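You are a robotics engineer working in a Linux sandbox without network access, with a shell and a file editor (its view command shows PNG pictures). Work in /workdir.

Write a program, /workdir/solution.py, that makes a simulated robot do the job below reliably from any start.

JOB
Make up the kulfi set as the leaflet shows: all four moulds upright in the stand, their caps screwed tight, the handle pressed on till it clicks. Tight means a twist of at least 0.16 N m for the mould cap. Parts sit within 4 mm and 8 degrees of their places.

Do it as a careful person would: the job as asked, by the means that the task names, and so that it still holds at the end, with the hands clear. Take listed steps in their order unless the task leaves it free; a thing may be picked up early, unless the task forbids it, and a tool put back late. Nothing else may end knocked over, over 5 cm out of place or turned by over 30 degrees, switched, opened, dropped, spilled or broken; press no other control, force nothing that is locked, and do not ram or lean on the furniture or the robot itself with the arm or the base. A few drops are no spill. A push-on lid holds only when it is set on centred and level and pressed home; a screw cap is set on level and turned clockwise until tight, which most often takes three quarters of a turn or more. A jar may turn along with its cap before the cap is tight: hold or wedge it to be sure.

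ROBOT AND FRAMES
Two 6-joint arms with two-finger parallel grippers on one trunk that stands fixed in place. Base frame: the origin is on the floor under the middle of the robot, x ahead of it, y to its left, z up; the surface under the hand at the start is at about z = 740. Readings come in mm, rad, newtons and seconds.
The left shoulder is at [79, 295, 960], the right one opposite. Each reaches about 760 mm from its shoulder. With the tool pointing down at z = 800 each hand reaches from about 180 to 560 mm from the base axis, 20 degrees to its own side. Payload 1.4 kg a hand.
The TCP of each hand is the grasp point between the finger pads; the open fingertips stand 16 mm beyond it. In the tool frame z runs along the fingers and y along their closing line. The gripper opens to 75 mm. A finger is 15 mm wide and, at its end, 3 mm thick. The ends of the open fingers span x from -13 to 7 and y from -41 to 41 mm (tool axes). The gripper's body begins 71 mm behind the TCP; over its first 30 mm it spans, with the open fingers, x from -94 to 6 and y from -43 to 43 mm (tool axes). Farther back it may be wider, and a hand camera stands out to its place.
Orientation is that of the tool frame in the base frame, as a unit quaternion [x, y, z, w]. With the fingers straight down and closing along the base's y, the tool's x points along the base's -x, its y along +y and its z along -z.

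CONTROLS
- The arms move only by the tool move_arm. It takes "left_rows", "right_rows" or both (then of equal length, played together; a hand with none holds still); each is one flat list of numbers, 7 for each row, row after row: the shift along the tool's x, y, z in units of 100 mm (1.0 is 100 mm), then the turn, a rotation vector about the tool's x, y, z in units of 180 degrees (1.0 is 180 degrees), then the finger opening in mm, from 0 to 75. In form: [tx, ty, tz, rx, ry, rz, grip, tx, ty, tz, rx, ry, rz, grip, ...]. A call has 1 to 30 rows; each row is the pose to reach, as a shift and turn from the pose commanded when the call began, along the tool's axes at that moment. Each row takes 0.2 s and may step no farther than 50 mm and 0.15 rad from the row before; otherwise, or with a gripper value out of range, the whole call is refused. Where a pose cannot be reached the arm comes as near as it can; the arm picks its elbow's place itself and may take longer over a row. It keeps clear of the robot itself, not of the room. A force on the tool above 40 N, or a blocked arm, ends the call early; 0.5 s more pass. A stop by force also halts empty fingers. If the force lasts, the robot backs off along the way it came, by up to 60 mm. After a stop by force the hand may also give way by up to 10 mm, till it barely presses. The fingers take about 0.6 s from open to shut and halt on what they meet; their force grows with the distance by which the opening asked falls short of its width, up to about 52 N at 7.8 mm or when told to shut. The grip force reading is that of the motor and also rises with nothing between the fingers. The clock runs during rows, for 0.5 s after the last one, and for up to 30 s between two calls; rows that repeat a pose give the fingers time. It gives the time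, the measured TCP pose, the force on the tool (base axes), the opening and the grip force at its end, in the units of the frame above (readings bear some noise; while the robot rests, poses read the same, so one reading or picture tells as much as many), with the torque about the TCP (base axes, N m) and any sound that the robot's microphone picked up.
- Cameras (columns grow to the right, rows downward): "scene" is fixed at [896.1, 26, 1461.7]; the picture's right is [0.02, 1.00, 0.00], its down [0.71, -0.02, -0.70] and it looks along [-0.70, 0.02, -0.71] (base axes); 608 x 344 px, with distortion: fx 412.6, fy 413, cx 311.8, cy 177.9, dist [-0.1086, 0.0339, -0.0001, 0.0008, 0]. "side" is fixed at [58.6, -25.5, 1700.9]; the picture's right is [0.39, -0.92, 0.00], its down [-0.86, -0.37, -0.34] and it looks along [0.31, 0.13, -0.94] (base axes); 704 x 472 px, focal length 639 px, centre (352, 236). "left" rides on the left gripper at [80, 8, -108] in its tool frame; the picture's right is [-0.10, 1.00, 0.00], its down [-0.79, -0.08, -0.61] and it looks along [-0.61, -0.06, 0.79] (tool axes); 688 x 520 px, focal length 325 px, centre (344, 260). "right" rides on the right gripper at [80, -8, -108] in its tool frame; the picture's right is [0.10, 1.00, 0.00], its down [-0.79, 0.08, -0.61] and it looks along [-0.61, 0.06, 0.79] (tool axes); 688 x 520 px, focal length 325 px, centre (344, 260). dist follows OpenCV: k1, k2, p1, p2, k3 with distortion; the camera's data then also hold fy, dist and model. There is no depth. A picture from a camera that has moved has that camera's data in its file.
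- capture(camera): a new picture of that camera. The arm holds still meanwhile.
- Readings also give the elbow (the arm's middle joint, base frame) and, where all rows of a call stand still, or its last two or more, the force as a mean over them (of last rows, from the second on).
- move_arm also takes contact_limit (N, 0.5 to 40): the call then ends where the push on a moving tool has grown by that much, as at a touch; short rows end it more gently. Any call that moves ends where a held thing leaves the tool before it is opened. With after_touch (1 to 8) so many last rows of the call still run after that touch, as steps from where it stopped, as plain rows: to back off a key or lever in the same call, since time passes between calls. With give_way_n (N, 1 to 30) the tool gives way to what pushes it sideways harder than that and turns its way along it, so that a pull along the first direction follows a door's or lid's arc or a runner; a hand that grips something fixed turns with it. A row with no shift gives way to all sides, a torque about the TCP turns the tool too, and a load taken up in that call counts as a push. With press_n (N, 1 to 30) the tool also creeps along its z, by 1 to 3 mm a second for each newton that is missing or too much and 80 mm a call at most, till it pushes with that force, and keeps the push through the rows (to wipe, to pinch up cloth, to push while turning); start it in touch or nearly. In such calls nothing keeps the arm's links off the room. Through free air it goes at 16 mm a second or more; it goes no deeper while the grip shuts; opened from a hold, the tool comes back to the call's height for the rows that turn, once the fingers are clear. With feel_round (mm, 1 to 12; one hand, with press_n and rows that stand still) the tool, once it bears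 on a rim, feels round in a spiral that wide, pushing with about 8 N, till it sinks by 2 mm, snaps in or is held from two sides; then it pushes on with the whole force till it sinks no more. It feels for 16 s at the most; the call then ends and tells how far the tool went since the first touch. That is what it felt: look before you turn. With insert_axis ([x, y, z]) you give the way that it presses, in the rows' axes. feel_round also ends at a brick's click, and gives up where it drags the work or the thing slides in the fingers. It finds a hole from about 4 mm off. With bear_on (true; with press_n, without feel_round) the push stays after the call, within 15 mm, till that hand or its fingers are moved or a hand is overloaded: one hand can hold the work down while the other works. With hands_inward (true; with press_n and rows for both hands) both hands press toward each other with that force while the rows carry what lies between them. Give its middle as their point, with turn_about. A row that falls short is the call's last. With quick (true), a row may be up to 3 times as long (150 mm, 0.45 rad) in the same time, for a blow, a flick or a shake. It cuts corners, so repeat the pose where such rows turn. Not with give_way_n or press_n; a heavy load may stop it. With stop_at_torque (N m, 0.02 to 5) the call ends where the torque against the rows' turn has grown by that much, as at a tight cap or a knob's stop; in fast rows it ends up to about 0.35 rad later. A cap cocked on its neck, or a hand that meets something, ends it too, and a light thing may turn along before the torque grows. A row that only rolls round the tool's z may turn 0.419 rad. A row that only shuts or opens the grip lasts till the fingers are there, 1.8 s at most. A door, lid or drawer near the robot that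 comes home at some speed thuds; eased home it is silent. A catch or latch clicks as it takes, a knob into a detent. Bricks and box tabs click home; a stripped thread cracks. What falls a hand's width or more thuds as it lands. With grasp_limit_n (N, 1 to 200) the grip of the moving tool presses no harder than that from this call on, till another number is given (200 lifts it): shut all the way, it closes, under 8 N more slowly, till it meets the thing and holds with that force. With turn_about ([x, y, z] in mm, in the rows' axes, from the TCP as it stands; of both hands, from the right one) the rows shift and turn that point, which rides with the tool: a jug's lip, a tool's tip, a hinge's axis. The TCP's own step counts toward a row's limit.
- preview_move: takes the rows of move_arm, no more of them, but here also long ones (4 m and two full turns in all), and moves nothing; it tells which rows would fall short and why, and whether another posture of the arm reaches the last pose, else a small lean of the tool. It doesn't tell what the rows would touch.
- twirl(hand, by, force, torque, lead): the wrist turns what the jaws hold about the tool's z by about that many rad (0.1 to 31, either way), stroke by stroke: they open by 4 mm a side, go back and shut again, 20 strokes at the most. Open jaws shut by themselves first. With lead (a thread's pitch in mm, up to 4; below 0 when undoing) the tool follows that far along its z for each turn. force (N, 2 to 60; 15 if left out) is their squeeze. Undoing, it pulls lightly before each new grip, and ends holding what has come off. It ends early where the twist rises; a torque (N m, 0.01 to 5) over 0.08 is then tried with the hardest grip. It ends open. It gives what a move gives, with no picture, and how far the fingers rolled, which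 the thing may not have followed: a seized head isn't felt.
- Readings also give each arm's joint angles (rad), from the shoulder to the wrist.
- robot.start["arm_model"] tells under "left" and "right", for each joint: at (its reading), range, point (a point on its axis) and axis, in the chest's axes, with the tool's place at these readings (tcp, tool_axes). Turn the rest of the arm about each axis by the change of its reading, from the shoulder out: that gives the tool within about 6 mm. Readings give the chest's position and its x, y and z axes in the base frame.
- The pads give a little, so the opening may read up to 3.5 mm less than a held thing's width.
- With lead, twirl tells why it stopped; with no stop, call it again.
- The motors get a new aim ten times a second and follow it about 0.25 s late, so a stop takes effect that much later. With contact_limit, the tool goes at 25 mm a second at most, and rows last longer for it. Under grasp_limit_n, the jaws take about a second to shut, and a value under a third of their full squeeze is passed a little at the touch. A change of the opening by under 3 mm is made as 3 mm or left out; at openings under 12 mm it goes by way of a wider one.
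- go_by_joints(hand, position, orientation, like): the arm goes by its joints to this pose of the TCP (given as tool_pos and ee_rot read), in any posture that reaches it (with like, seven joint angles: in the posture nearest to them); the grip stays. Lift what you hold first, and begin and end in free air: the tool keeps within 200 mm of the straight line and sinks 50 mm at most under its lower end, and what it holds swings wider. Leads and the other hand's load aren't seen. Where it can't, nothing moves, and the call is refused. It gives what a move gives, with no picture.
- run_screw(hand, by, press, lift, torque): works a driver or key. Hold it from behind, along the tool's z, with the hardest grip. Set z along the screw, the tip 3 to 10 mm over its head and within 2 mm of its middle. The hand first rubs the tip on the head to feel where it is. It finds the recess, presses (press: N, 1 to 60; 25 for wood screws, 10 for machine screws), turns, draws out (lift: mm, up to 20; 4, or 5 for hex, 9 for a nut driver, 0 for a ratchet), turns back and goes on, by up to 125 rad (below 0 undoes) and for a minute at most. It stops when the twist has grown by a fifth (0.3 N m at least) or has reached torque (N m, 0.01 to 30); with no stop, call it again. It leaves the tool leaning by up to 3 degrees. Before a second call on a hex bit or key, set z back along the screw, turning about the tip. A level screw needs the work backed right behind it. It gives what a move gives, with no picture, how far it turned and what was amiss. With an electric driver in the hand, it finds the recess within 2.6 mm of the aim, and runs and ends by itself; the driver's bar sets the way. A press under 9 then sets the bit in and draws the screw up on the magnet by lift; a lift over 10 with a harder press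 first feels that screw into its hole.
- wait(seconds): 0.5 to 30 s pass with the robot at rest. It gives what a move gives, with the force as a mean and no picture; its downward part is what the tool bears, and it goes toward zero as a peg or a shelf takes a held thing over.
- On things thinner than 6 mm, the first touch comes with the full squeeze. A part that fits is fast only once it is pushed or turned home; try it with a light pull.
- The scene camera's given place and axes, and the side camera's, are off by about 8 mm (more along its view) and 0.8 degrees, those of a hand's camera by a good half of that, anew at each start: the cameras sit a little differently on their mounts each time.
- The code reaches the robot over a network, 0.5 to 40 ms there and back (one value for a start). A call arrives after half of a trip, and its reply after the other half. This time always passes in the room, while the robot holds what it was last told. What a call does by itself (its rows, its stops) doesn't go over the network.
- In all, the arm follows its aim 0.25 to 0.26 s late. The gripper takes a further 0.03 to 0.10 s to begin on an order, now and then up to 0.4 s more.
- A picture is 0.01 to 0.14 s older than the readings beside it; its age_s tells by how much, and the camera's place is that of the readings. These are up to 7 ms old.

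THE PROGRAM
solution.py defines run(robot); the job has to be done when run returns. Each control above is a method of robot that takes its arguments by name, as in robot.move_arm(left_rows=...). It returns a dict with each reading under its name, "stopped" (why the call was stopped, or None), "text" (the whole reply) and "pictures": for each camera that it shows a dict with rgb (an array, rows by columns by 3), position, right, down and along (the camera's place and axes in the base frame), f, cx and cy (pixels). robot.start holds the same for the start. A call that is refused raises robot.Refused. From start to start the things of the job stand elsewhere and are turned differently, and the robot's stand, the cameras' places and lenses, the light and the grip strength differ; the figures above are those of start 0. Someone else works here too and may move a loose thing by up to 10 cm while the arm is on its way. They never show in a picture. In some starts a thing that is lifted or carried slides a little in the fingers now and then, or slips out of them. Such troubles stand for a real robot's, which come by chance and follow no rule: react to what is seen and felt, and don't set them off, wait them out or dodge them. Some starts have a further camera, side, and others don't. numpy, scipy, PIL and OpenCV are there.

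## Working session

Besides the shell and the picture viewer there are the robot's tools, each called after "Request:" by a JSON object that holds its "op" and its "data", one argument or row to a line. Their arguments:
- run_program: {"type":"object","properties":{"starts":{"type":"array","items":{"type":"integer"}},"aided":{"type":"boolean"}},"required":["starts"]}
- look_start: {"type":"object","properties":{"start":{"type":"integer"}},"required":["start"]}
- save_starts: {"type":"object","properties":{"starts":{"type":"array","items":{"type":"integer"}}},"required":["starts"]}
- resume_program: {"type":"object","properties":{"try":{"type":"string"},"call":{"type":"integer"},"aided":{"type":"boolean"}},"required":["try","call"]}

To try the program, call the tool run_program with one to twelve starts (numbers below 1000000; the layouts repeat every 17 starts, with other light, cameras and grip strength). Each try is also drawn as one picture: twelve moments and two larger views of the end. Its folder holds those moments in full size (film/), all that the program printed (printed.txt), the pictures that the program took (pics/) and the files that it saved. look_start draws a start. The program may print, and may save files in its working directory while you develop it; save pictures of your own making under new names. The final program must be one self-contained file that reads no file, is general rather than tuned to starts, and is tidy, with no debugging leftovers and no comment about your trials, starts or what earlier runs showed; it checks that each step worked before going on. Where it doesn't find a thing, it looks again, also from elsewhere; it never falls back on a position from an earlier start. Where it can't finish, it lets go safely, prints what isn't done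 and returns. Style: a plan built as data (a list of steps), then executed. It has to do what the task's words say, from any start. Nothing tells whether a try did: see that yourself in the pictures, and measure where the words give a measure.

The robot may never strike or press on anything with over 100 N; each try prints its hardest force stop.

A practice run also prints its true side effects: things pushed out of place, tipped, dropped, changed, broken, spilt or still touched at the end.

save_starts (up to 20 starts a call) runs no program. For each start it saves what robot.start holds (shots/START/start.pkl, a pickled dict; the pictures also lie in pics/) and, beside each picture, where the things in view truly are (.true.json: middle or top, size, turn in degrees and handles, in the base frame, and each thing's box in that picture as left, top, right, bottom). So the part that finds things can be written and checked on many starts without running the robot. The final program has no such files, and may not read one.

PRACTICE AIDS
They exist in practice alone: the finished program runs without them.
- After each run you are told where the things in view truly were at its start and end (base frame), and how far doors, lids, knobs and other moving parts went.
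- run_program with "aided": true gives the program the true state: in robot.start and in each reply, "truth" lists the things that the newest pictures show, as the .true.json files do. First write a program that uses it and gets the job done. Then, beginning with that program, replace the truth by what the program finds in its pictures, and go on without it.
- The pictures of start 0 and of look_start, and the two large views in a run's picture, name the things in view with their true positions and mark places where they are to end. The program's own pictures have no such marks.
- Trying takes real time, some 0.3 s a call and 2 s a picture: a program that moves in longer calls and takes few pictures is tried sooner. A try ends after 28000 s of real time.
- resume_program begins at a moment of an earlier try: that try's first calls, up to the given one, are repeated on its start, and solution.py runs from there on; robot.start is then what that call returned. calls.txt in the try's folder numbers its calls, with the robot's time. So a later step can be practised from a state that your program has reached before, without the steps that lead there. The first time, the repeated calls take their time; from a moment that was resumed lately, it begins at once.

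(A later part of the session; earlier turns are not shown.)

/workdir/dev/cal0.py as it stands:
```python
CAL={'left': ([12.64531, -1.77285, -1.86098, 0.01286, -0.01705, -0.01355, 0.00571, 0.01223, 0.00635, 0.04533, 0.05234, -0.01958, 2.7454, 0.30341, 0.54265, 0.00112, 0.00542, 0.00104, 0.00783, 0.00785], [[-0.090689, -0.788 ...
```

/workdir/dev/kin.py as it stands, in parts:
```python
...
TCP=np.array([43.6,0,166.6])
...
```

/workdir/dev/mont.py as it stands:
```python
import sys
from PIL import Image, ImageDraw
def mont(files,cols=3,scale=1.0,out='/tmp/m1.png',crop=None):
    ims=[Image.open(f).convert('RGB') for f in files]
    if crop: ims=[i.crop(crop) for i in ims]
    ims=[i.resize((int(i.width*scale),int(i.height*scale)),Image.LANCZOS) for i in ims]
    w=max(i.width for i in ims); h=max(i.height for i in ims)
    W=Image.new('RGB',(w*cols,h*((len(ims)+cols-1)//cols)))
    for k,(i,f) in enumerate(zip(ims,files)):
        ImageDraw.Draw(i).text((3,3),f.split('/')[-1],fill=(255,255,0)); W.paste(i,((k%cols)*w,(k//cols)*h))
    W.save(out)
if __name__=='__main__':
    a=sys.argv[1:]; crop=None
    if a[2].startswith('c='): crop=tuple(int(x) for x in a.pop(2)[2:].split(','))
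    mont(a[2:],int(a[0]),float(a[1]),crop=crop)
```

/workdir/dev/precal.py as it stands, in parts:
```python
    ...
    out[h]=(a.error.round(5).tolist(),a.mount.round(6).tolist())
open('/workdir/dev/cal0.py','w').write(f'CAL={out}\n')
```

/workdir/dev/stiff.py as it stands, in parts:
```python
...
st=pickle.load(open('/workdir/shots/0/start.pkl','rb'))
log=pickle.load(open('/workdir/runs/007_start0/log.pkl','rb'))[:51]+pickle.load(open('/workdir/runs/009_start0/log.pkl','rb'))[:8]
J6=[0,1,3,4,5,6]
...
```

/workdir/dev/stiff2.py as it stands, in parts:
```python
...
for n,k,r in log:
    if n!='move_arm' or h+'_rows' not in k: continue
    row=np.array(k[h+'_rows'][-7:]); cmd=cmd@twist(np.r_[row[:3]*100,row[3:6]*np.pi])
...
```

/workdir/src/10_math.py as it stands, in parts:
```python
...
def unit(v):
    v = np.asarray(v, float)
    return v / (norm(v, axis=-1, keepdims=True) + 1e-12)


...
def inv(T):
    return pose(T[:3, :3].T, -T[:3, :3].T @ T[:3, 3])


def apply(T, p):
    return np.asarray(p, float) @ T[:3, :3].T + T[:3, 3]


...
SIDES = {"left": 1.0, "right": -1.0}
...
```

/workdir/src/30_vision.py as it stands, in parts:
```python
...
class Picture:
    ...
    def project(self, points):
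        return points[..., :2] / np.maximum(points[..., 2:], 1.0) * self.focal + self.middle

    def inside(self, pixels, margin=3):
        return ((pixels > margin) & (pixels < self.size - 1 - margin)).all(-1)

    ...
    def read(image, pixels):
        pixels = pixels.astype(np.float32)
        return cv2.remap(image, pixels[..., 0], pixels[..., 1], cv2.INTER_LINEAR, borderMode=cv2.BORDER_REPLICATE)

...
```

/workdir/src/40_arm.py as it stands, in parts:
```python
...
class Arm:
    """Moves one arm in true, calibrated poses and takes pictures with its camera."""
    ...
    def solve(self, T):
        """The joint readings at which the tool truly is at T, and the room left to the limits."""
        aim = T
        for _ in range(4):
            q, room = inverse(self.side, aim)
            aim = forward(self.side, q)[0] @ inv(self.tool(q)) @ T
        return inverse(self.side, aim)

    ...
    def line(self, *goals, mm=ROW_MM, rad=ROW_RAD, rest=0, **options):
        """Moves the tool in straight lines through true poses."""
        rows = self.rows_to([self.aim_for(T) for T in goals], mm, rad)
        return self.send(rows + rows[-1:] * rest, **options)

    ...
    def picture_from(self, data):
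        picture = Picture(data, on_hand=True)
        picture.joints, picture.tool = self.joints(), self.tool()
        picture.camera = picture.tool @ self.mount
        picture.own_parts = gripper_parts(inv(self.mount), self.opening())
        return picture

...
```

Request:
{"op": "run_program", "data": {
  "starts": [0],
  "aided": true
}}

```text
start 0: the program ran to its end; ended at 57 s after 52 calls; force stops 1, the hardest at 44 N; side effects: none; picture: runs/015_start0/film.png
truly, at the start (base frame, mm): kulfi mould middle [298.0, 245.0, 768.0], turned -90.0 degrees; kulfi mould middle [298.0, 320.0, 768.0], turned -90.0 degrees; kulfi mould middle [433.0, 245.0, 768.0], turned -90.0 degrees; kulfi mould middle [433.0, 320.0, 768.0], turned -90.0 degrees; mould cap middle [282.0, 121.0, 760.0], turned 65.0 degrees; mould cap middle [363.0, -234.0, 760.0], turned -110.0 degrees; mould cap middle [456.0, -157.0, 760.0], turned 74.0 degrees; mould cap middle [289.0, -102.0, 760.0], turned 138.0 degrees; stand handle middle [266.0, -197.0, 763.0], turned -87.0 degrees; green kit board middle [365.0, 55.0, 750.0], turned -90.0 degrees; kulfi stand middle [415.0, 55.0, 779.0], turned -90.0 degrees; kulfi set leaflet middle [640.0, 60.0, 873.0], turned -94.0 degrees
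truly, at the end (base frame, mm): kulfi mould middle [298.0, 245.0, 768.0], turned -90.0 degrees; kulfi mould middle [298.0, 320.0, 768.0], turned -90.0 degrees; kulfi mould middle [433.0, 245.0, 768.0], turned -90.0 degrees; kulfi mould middle [433.0, 320.0, 768.0], turned -90.0 degrees; mould cap middle [282.0, 121.0, 760.0], turned 65.0 degrees; mould cap middle [363.0, -234.0, 760.0], turned -110.0 degrees; mould cap middle [456.0, -157.0, 760.0], turned 74.0 degrees; mould cap middle [289.0, -102.0, 760.0], turned 138.0 degrees; stand handle middle [307.0, -227.0, 764.0], turned 144.0 degrees; kulfi stand middle [361.0, 12.0, 779.0], turned -90.0 degrees; green kit board middle [365.0, 55.0, 750.0], turned -90.0 degrees; kulfi set leaflet middle [640.0, 60.0, 873.0], turned -94.0 degrees
#17 at peg left t 19.3 [414.   55.9 810.1] z [14.7  0.1] lag [-0.4 -0.4 -3.1] F [1.9, -2.0, -1.3] M [-0.05, -0.03, -0.01] g 30.2 0.0
     [[([415.0, 55.0, 779.0], -90.0, 0)]] [1.74, -1.36, -0.36]
#19 shut left t 20.7 [414.1  56.8 810.5] z [14.6  0.2] lag [-0.3  0.5 -2.8] F [0.3, -0.8, -0.4] M [-0.02, -0.01, 0.02] g 16.7 52.1
     [[([415.0, 56.0, 779.0], -90.0, 0)]] [0.31, -0.24, -0.16]
#21 lifted left t 23.5 [411.9  57.1 849.1] z [13.9  0.5] lag [-3.2  1.8 -8.2] F [-0.3, -0.6, -2.6] M [-0.02, -0.01, 0.01] g 16.7 52.0
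     [[([412.0, 58.0, 817.0], -90.0, 1)]] [-0.23, -0.4, -2.71]
#24 set left t 28.2 [359.3  10.3 813.4] z [14.7 -0.1] lag [-0.8  0.3  1.4] F [1.0, 0.9, -0.1] M [-0.03, 0.07, -0.08] g 16.7 52.1
     [[([361.0, 12.0, 781.0], -90.0, 0)]] [0.95, 0.2, 0.73]
#27 off left t 30.7 [359.3  11.3 907.7] z [14.3  0.2] lag [-0.8  1.2 -4.4] F [-1.8, 2.0, -3.5] M [-0.02, -0.06, 0.02] g 29.7 0.1
     [[([360.0, 12.0, 779.0], -90.0, 0)]] None
#32 before right t 39.4 [ 265.8 -147.1  795.3] z [  0.  -24.4] lag [ 0.4 -0.3  0.6] F [1.0, -0.3, 0.4] M [0.01, 0.03, 0.0] g 50.0 0.0
     [[([267.0, -197.0, 764.0], -19.0, 87)], [([360.0, 12.0, 779.0], -90.0, 0)]] None
#41 shut right t 47.6 [ 287.3 -148.2  780.3] z [  4.8 -22.6] lag [21.6 14.7 23.2] F [-0.4, 0.2, 22.2] M [2.23, -0.13, 0.16] g 0.0 40.1 stops so far: 1, the hardest at 44 N
     [[([307.0, -227.0, 763.0], 144.0, 87)], [([361.0, 12.0, 779.0], -90.0, 0)]] [-0.92, -1.08, 22.41]
#43 up right t 49.0 [ 265.1 -164.4  908.8] z [ -0.1 -24.9] lag [ -1.4  -5.4 -10.2] F [-2.7, -4.7, -2.2] M [0.01, -0.11, 0.04] g 0.0 40.4 stops so far: 1, the hardest at 44 N
     [[([307.0, -227.0, 764.0], 144.0, 87)], [([361.0, 12.0, 779.0], -90.0, 0)]] None
#50 over right t 57.3 [357.5   9.8 901.4] z [36. 36.] lag [ 0.5 -3.  -8.5] F [1.9, 1.8, -0.1] M [0.02, 0.0, -0.01] g 0.0 40.7 stops so far: 1, the hardest at 44 N
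     [[([307.0, -227.0, 764.0], 144.0, 87)], [([361.0, 12.0, 779.0], -90.0, 0)]] None
[[360.2  12.9 814.6]
 [360.1  12.6 863.3]]
```

```bash
cd /workdir && D=$(ls -d runs/0* | tail -1); head -8 $D/printed.txt; python3 dev/mont.py 3 0.8 $(ls $D/pics/*.png | grep -v /000_ | sed -n '1p;3p;6p;8,10p')
```

```text
#17 at peg left t 19.3 [414.   55.9 810.1] z [14.7  0.1] lag [-0.4 -0.4 -3.1] F [1.9, -2.0, -1.3] M [-0.05, -0.03, -0.01] g 30.2 0.0
     [[([415.0, 55.0, 779.0], -90.0, 0)]] [1.74, -1.36, -0.36]
#19 shut left t 20.7 [414.1  56.8 810.5] z [14.6  0.2] lag [-0.3  0.5 -2.8] F [0.3, -0.8, -0.4] M [-0.02, -0.01, 0.02] g 16.7 52.1
     [[([415.0, 56.0, 779.0], -90.0, 0)]] [0.31, -0.24, -0.16]
#21 lifted left t 23.5 [411.9  57.1 849.1] z [13.9  0.5] lag [-3.2  1.8 -8.2] F [-0.3, -0.6, -2.6] M [-0.02, -0.01, 0.01] g 16.7 52.0
     [[([412.0, 58.0, 817.0], -90.0, 1)]] [-0.23, -0.4, -2.71]
#24 set left t 28.2 [359.3  10.3 813.4] z [14.7 -0.1] lag [-0.8  0.3  1.4] F [1.0, 0.9, -0.1] M [-0.03, 0.07, -0.08] g 16.7 52.1
     [[([361.0, 12.0, 781.0], -90.0, 0)]] [0.95, 0.2, 0.73]
```

View /tmp/m1.png

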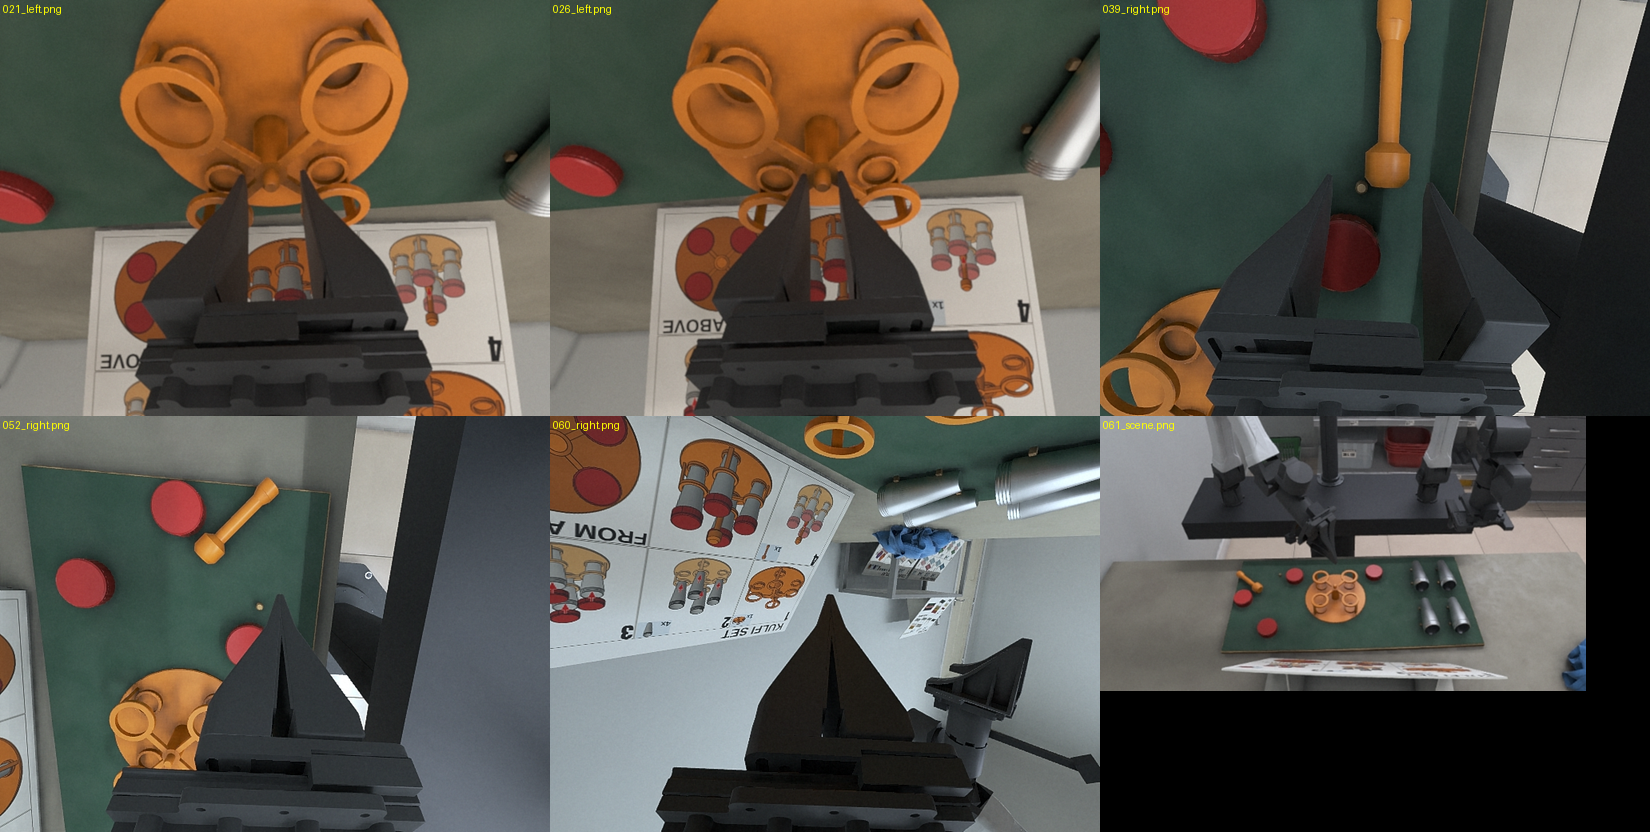

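```bash
cd /workdir
python3 dev/mont.py 2 1.4 shots/0/pics/000_scene.png shots/0/pics/000_side.png shots/10/pics/000_scene.png shots/10/pics/000_side.png; cat dev/lib.py dev/e4.py dev/geo.json; python3 - <<'E'
import pickle,numpy as np
for s in range(17):
    st=pickle.load(open(f'/workdir/shots/{s}/start.pkl','rb'))
    print(s,st['left_tool_pos'],st['left_ee_rot'],st['right_tool_pos'],st['right_ee_rot'],st['chest position'],np.round(st['pictures']['scene']['position']),np.round(st['pictures']['side']['position']))
E
```

```text
import pickle,sys,time,json,glob
exec(open('/workdir/dev/kin.py').read().split("if __name__")[0]); exec(open('/workdir/dev/vis.py').read()); exec(open('/workdir/dev/geo.py').read())
np.set_printoptions(suppress=True,precision=2,linewidth=200)
def shots(run):
    log=pickle.load(open(f'/workdir/runs/{run}/log.pkl','rb')); out=[]; last=None
    for name,k,r,c in log:
        if 'left_tool_pos' in r: last=r
        if name=='capture' and k['camera'] in SIDE:
            h=k['camera']; p=Picture(r['pictures'][h],True); p.hand=h; p.g=last[h+'_grip_width']; p.q=np.array(last[h+'_joint angles'])[[0,1,3,4,5,6]]; p.truth=r.get('truth'); p.F=last[h+'_ft_force']; out.append(p)
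    return out
def hand_parts(M,C,g,act=1):
    return [(M['fa'],C@pose(np.eye(3),(0,g/2,0)),act),(M['fb'],C@pose(np.eye(3),(0,-g/2,0)),act),(M['fa2'],C@pose(np.eye(3),(0,g/2,0)),0),(M['fb2'],C@pose(np.eye(3),(0,-g/2,0)),0),(M['body'],C,0)]
def run(robot):
    b=Bot(robot); rng=np.random.default_rng(1)
    S=np.array(b.truth('kulfi stand')[0]['centre'])
    for h,o in (('left','right'),('right','left')):
        s=SIDE[h]
        b.move(o,pose(DOWN,b.cmd[o][:3,3]*[1,1,0]+[0,0,1000])); b.move(o,P(260,-s*380,1000))
        n=0
        while n<26:
            pitch=rng.choice([0,0,0,rng.uniform(-25,30),rng.uniform(40,65)]); az=-s*rng.uniform(10,60)
            roll=rng.uniform(-100,100) if abs(pitch)<30 else 0
            T=P(0,0,0,yaw=az,pitch=pitch,roll=roll)
            aim=T[:3,:3]@np.array([80-.42*220,0,-108+.9*220])*rng.uniform(1,1.25)
            T[:3,3]=S-aim+rng.normal(0,20,3); T[2,3]=max(T[2,3],850)
            if ik(h,T)[1]<.08 or T[0,3]>S[0]+40: continue
            n+=1; b.move(h,T); b.call('capture',camera=h)
            if n%4==0:
                for d in (6,-6): b.move(h,pose(T[:3,:3]@rotm(np.array([1,1,1])*d*.006),T[:3,3]+d)); b.move(h,T); b.call('capture',camera=h)
    b.save()
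{"R": 80.2, "tb": 2.8, "rc": 54, "ri": 16.25, "ro": 21.83, "z0": 39.06, "z1": 43.6, "ci": 11.5, "co": 14, "cz": 9, "pr": 9.32, "pg": 4, "pz": 54, "sw": 2.7, "l0": 72.11, "l1": 75.01, "lw": 3.8, "mr0": 10.83, "mr1": 20.58, "mz1": 80.71, "mz2": 84.5, "mr2": 19.66, "mL": 96.55, "mx": 0.75, "mz": 768, "mt": 82.95, "cr": 24.1, "ch": 15.6, "cc": 0.5, "hs": 8.99, "hz1": 12.64, "hz2": 19.56, "hr": 6.21, "hz3": 71.91, "hk": 13.22, "hz4": 78.42, "hz5": 91.96, "ht": 9.39, "hL": 97.37, "f0": 14.0, "fx": 4.93, "ft0": 2.23, "fb0": -7.45, "ft1": 7.05, "fb1": -31.3, "ft2": 21.19, "fb2": -66.48, "fz1": -12.48, "fz2": -46, "fi0": -0.3, "fi1": 0.68, "fi2": 4.47, "bx": 147.8, "by": 317.78, "bz": -0.77, "sb": 1.8, "cb": 0.5, "hdz": 0, "hy": 3.141592653589793}0 [321.8, 230.2, 1019.0] [0.0, 1.0, 0.002, 0.002] [264.1, -71.2, 972.9] [-0.002, 1.0, 0.002, 0.003] [0.1, 0.4, 960.0] [ 896.   26. 1462.] [  59.  -26. 1701.]
1 [297.5, 153.3, 973.3] [0.002, 1.0, -0.001, 0.004] [316.6, -101.0, 972.8] [-0.003, 1.0, -0.002, -0.002] [0.0, 0.0, 959.9] [ 992. -210. 1449.] [-116. 1587. 2233.]
2 [310.1, 124.9, 972.9] [0.001, 1.0, 0.004, 0.0] [299.8, -145.4, 1013.2] [-0.001, 1.0, 0.002, -0.002] [-0.0, 0.0, 960.0] [ 654. -562. 1470.] [  96.  801. 1186.]
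3 [338.6, 202.3, 973.2] [0.0, 1.0, -0.004, 0.0] [314.7, -107.7, 973.0] [-0.002, 1.0, 0.003, -0.002] [-0.1, 0.1, 960.1] [ 787. -405. 1482.] [ -50.  934. 1704.]
4 [319.9, 231.4, 972.7] [0.001, 1.0, 0.003, 0.0] [288.7, -424.9, 1008.3] [0.001, 1.0, -0.006, 0.002] [0.1, 0.1, 960.0] [  23.  644. 1893.] [ 298. -280. 1764.]
5 [337.1, 205.6, 972.9] [0.0, 1.0, 0.002, 0.0] [279.2, -441.5, 971.9] [0.001, 1.0, -0.006, -0.002] [0.1, 0.1, 960.1] [ 806.  415. 1576.] [ 187. -290. 1776.]
6 [311.2, 237.9, 1025.6] [0.001, 1.0, -0.002, -0.011] [270.1, -31.9, 973.2] [-0.003, 1.0, 0.002, -0.002] [0.0, -0.0, 960.1] [ 818.  273. 1572.] [ 201.  -13. 1741.]
7 [314.3, 110.6, 973.2] [0.002, 1.0, -0.002, -0.001] [308.1, -126.0, 973.0] [-0.002, 1.0, 0.003, -0.001] [-0.2, -0.1, 960.1] [ 770. -425. 1552.] [  86. -312. 2049.]
8 [339.1, 201.3, 973.3] [0.0, 1.0, -0.005, 0.002] [319.7, -94.4, 972.6] [-0.001, 1.0, 0.004, 0.001] [-0.0, 0.0, 959.7] [ 833.  148. 1558.] [ -54.  696. 1329.]
9 [301.9, 140.3, 1009.0] [0.002, 1.0, -0.002, -0.001] [317.6, -100.3, 972.6] [-0.001, 1.0, 0.002, -0.001] [0.1, 0.2, 959.9] [ 561.  581. 1567.] [-170. 1326. 1761.]
10 [327.4, 219.2, 973.2] [0.0, 1.0, -0.003, 0.0] [260.6, -77.9, 1019.8] [-0.002, 1.0, 0.003, -0.003] [0.1, -0.0, 959.9] [ 732. -463. 1380.] [-1.00e+00  7.16e+02  1.38e+03]
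11 [319.0, 94.2, 973.7] [0.002, 1.0, -0.003, -0.001] [337.3, -202.8, 972.6] [0.0, 1.0, 0.002, -0.002] [0.0, -0.2, 960.1] [ 936.  321. 1331.] [ 212. -208. 1745.]
12 [263.2, 464.9, 972.4] [-0.002, 1.0, 0.007, 0.001] [309.0, -126.2, 972.8] [-0.003, 1.0, -0.002, 0.001] [0.1, 0.1, 960.2] [1002.  517. 1371.] [  74. -126. 2105.]
13 [269.2, 48.3, 973.8] [0.002, 1.0, 0.0, 0.003] [318.9, -231.5, 1022.9] [-0.001, 1.0, 0.003, -0.001] [0.1, 0.1, 960.0] [ 754.  435. 1434.] [ 142.  180. 1708.]
14 [266.1, 64.5, 973.0] [0.002, 1.0, 0.001, 0.003] [246.1, -483.1, 1032.2] [0.001, 1.0, -0.008, 0.001] [0.1, 0.1, 960.0] [ 824.  553. 1344.] [   6.  142. 2060.]
15 [306.4, 129.2, 973.1] [0.002, 1.0, -0.003, -0.001] [265.0, -72.8, 996.9] [-0.001, 1.0, 0.001, 0.004] [0.1, -0.2, 960.2] [ 788. -384. 1512.] [  81.  760. 1157.]
16 [269.7, 46.6, 994.4] [0.002, 1.0, -0.001, 0.003] [302.8, -249.4, 973.1] [0.0, 1.0, -0.002, -0.009] [-0.1, -0.1, 959.9] [ 818. -250. 1577.] [  36.  701. 1278.]
```

View /tmp/m1.png

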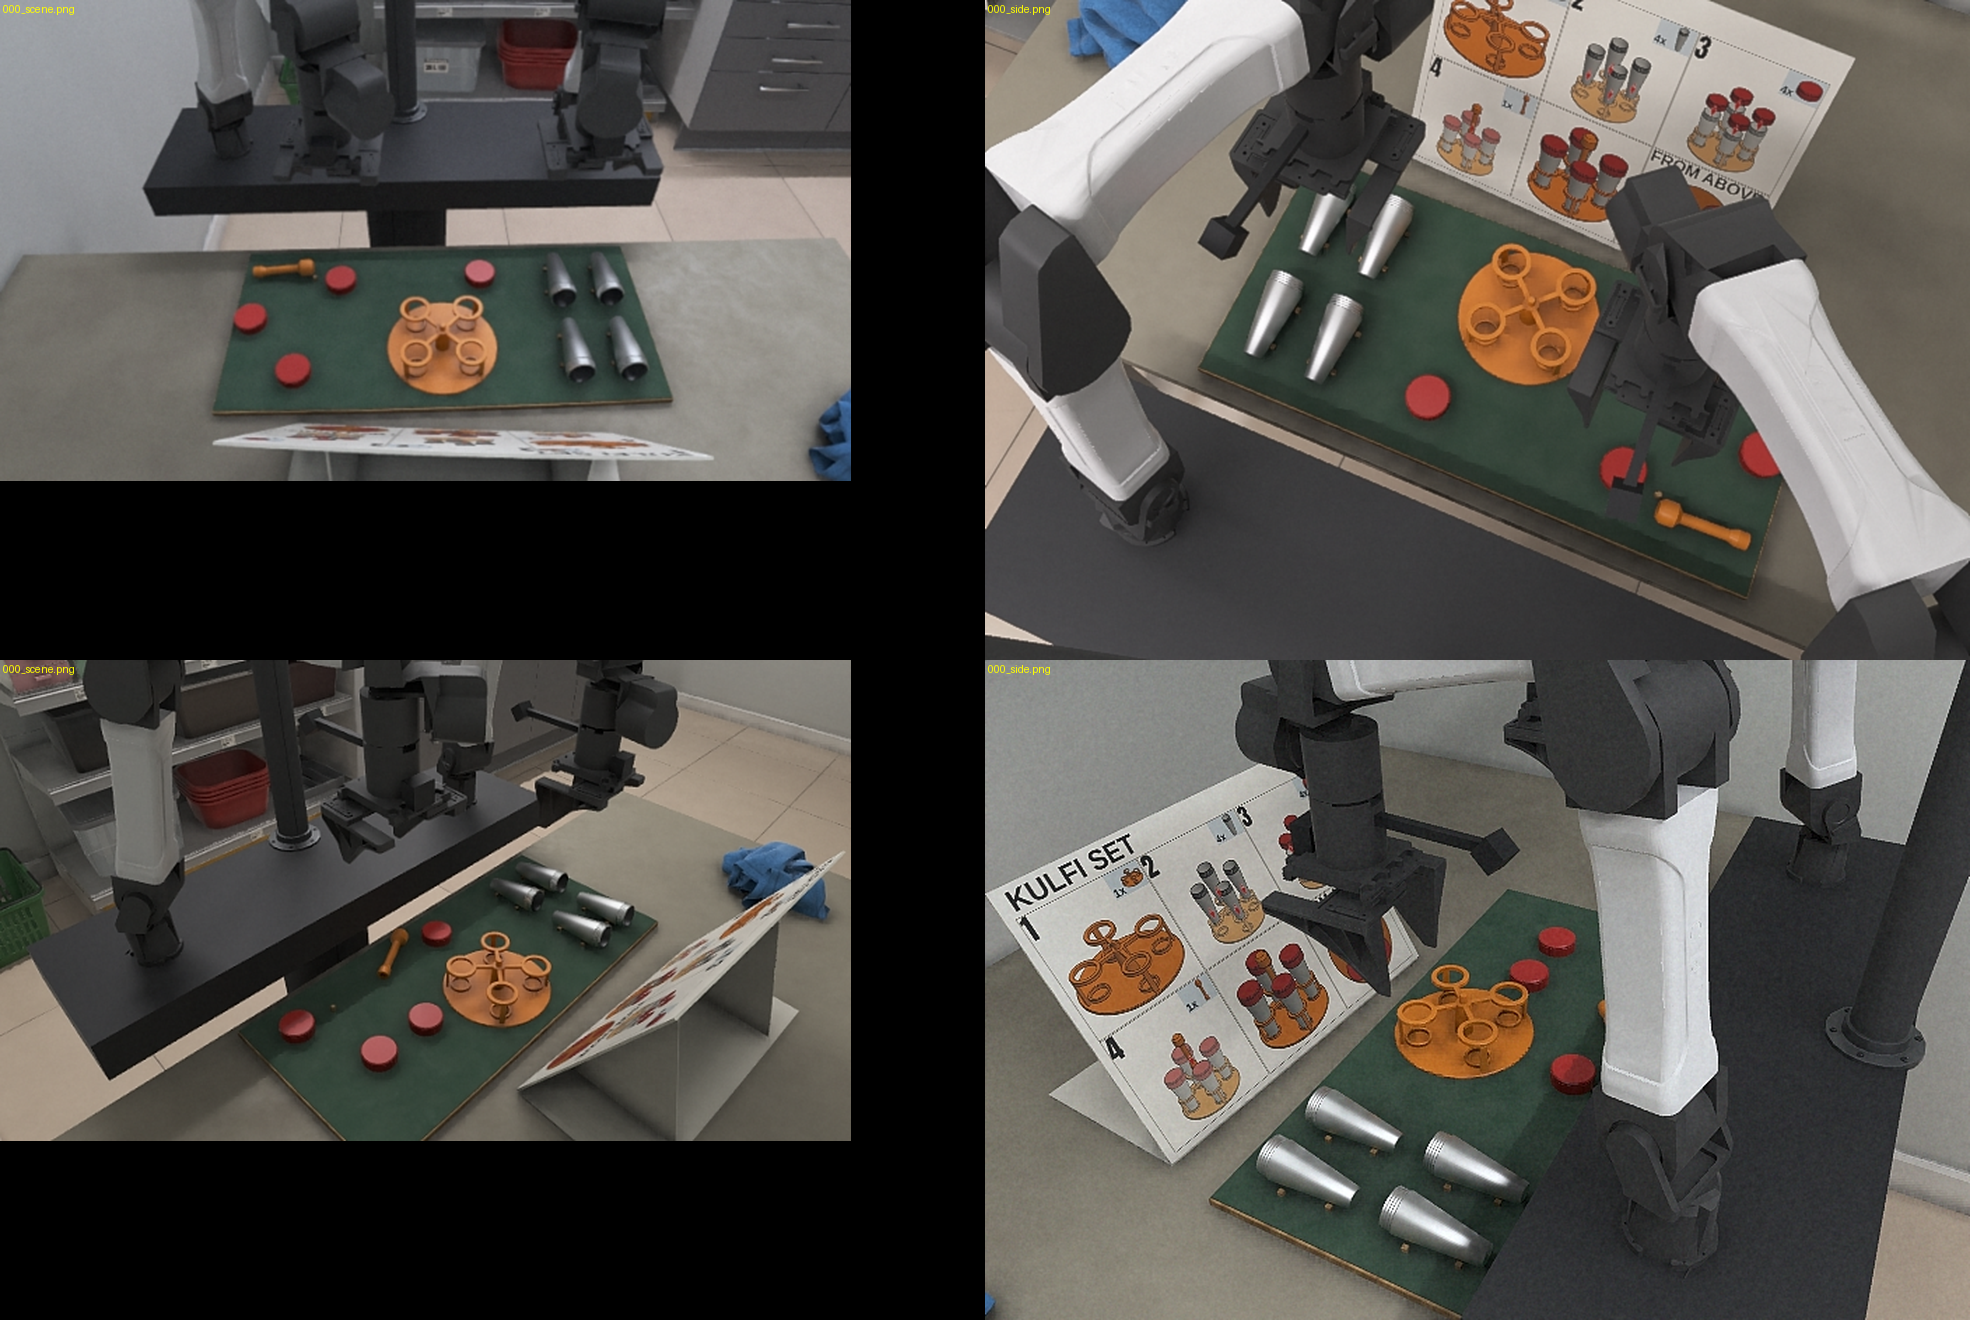

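```bash
cd /workdir && cat > dev/env.py <<'E'
import pickle,sys,time,json,glob,os
for f in sorted(glob.glob('/workdir/src/[0-9]*.py')): exec(compile(open(f).read(),f,'exec'))
np.set_printoptions(suppress=True, precision=1, linewidth=200)
def start(s): return pickle.load(open(f'/workdir/shots/{s}/start.pkl','rb'))
def truth(s):
    out={}
    for f in glob.glob(f'/workdir/shots/{s}/pics/*.true.json'):
        for o in json.load(open(f))['things']: out[(o['name'],tuple(o['centre']))]=o
    return list(out.values())
def named(L,n): return [o for o in L if n in o['name']]
E
cat > /tmp/t.py <<'E'
exec(open('/workdir/dev/env.py').read())
def ray(s,cam,u,v):
    d=start(s)['pictures'][cam]; K=np.array([[d['f'],0,d['cx']],[0,d.get('fy',d['f']),d['cy']],[0,0,1.]])
    x=cv2.undistortPoints(np.array([[[u/1.4,v/1.4]]]),K,np.array(d.get('dist') or [0]*5,float))[0,0]
    return np.array(d['position']),unit(np.c_[d['right'],d['down'],d['along']]@np.r_[x,1])
def tri(*R):
    A=sum(np.eye(3)-np.outer(d,d) for o,d in R); return np.linalg.solve(A,sum((np.eye(3)-np.outer(d,d))@o for o,d in R))
print(tri(ray(0,'scene',143,185),ray(10,'scene',93,388)), tri(ray(0,'scene',155,215),ray(10,'scene',110,419)),tri(ray(0,'scene',182,109),ray(10,'scene',29,288)))
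# ortho of board from all side pics
ims=[]
for s in range(17):
    b=np.array(named(truth(s),'board')[0]['centre'])
    for cam in ('right','left'):
        pass
o,d=ray(10,'scene',333,346); print(o+d*(757-o[2])/d[2]-[315,55,0])
o,d=ray(0,'side',1658-985,494); print(o+d*(757-o[2])/d[2]-[365,55,0])
exec(open('/workdir/dev/cal0.py').read())
log=pickle.load(open('/workdir/runs/007_start0/log.pkl','rb'))
class Rb: start=start(0)
A={h:Arm(Rb,h) for h in SIDES}
for h,a in A.items(): a.error=np.array(CAL[h][0]); a.mount=np.array(CAL[h][1])
out=[]
for n,k,r in log:
    if n=='move_arm':
        for a in A.values(): a.reply=r
    elif k['camera'] in A:
        p=A[k['camera']].picture_from(r['pictures'][k['camera']])
        X,Y=np.meshgrid(np.arange(215,515,.5),np.arange(375,195,-.5),indexing='xy')
        px=p.project(apply(inv(p.camera),np.dstack([X,Y,0*X+757]))); out.append(p.read(p.rgb,px)*p.inside(px)[...,None])
for im in out:
    for x in range(220,515,20): cv2.line(im,((x-215)*2,0),((x-215)*2,8),(255,255,0)); cv2.putText(im,str(x-365),((x-215)*2-10,20),0,.3,(255,255,0))
    for y in range(200,375,20): cv2.putText(im,str(y-55),(0,(375-y)*2+3),0,.3,(255,255,0)); cv2.line(im,(22,(375-y)*2),(30,(375-y)*2),(255,255,0))
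cv2.imwrite('/tmp/m1.png',np.vstack([np.hstack([out[0],out[7]]),np.hstack([out[8],out[6]])])[...,::-1])
E
python3 /tmp/t.py
```

```text
Traceback (most recent call last):
  File "/tmp/t.py", line 8, in <module>
    print(tri(ray(0,'scene',143,185),ray(10,'scene',93,388)), tri(ray(0,'scene',155,215),ray(10,'scene',110,419)),tri(ray(0,'scene',182,109),ray(10,'scene',29,288)))
              ~~~^^^^^^^^^^^^^^^^^^^
  File "/tmp/t.py", line 4, in ray
    x=cv2.undistortPoints(np.array([[[u/1.4,v/1.4]]]),K,np.array(d.get('dist') or [0]*5,float))[0,0]
                                                                 ^^^^^^^^^^^^^^^^^^^^^^
ValueError: The truth value of an array with more than one element is ambiguous. Use a.any() or a.all()
```

View /tmp/m1.png

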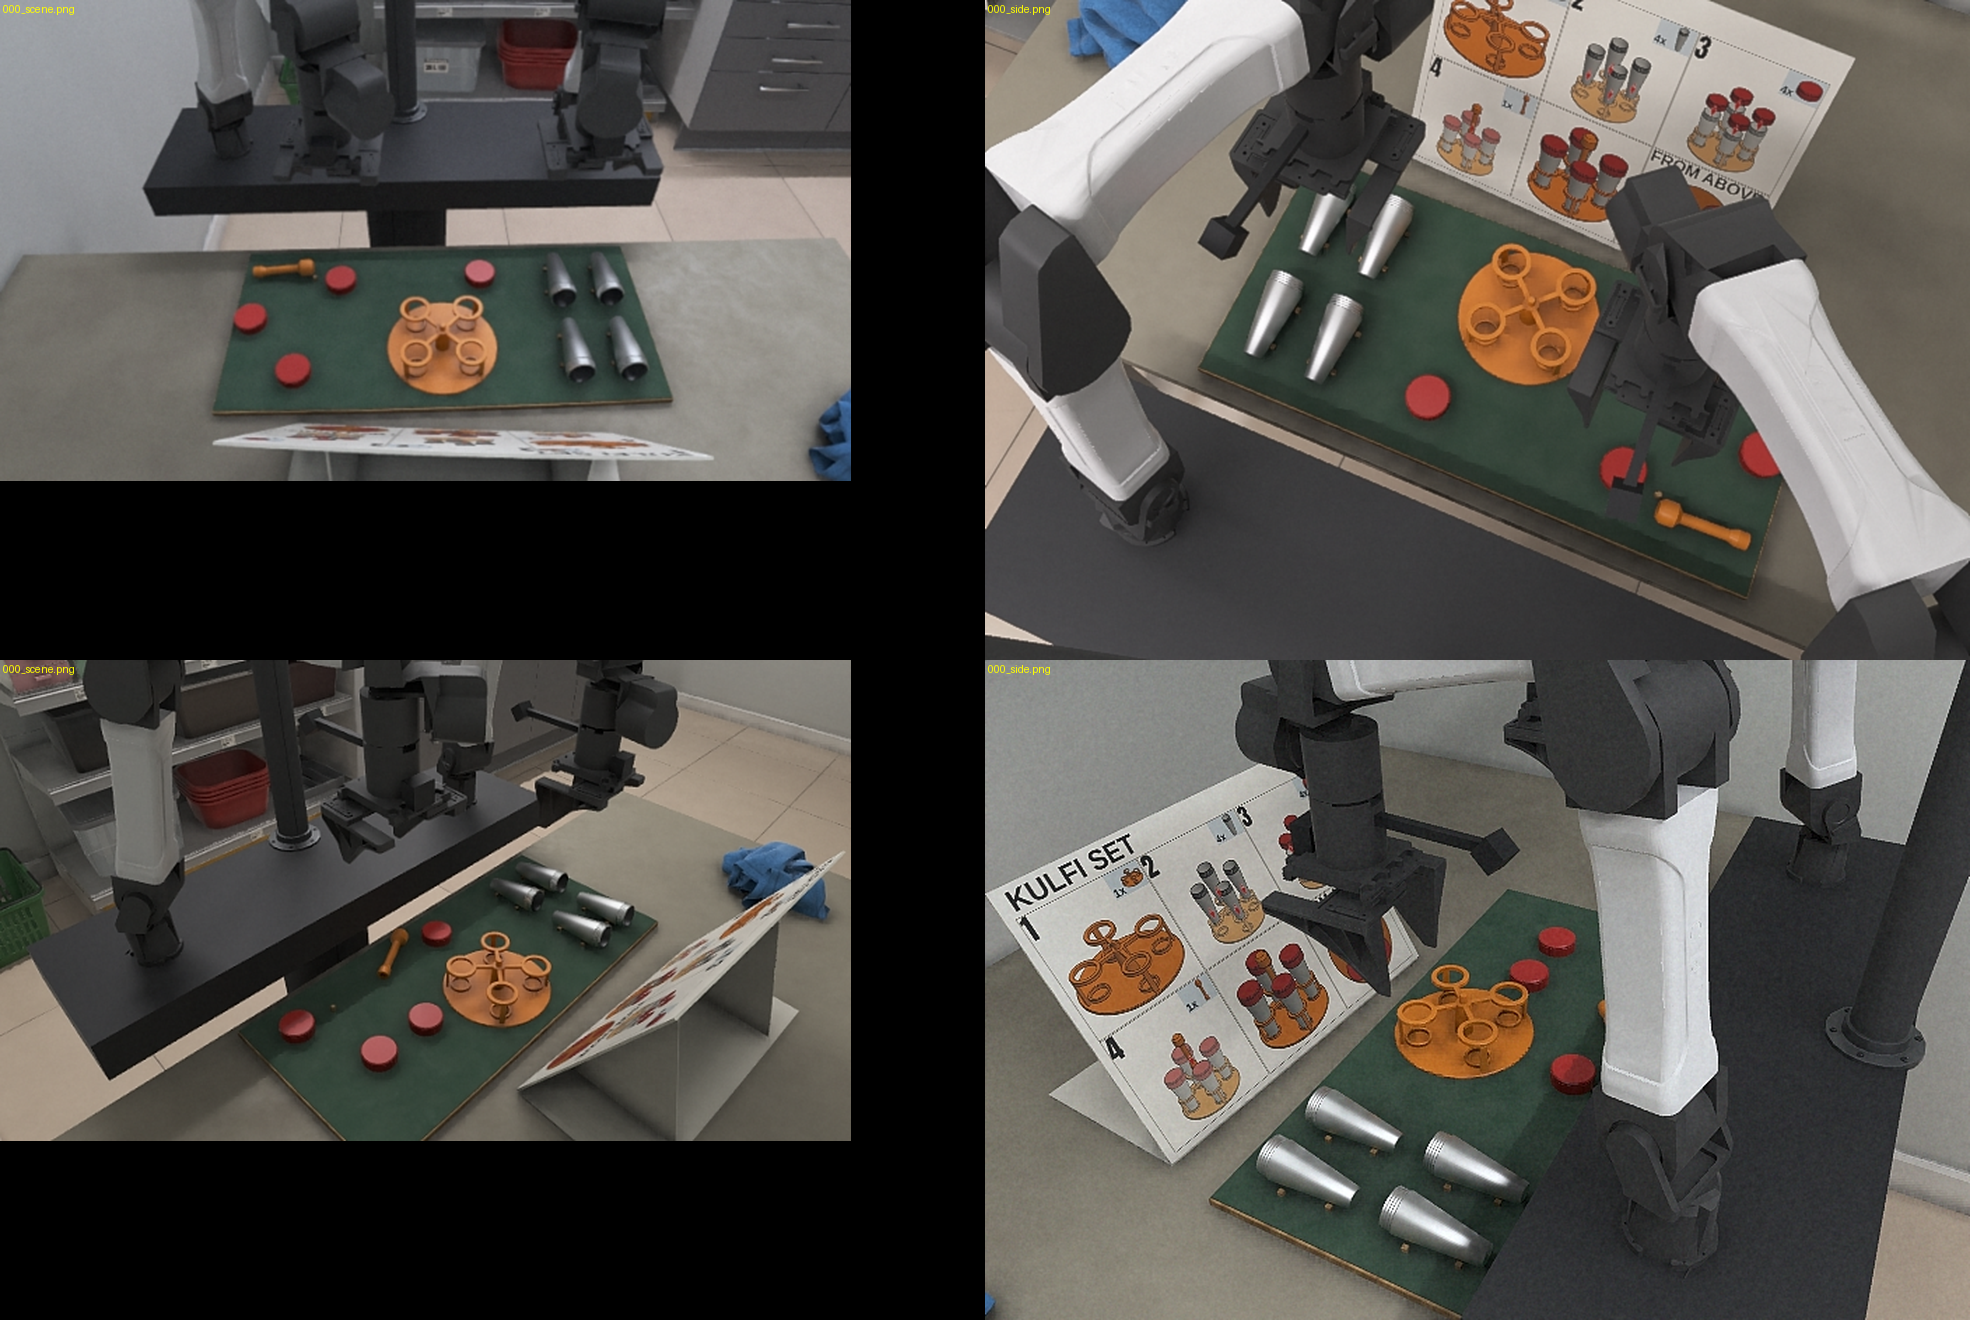

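```bash
cd /workdir && sed -i "s/np.array(d.get('dist') or \[0\]\*5,float)/np.array([0]*5 if d.get('dist') is None else d['dist'],float)/" /tmp/t.py && python3 /tmp/t.py
```

```text
[ 191.5 -423.2  897. ] [ 191.6 -423.4  838.3] [ -19.1 -419.1  907.1]
[ -98.2 -184.8  757. ]
[ -85.5 -192.1  757. ]
```

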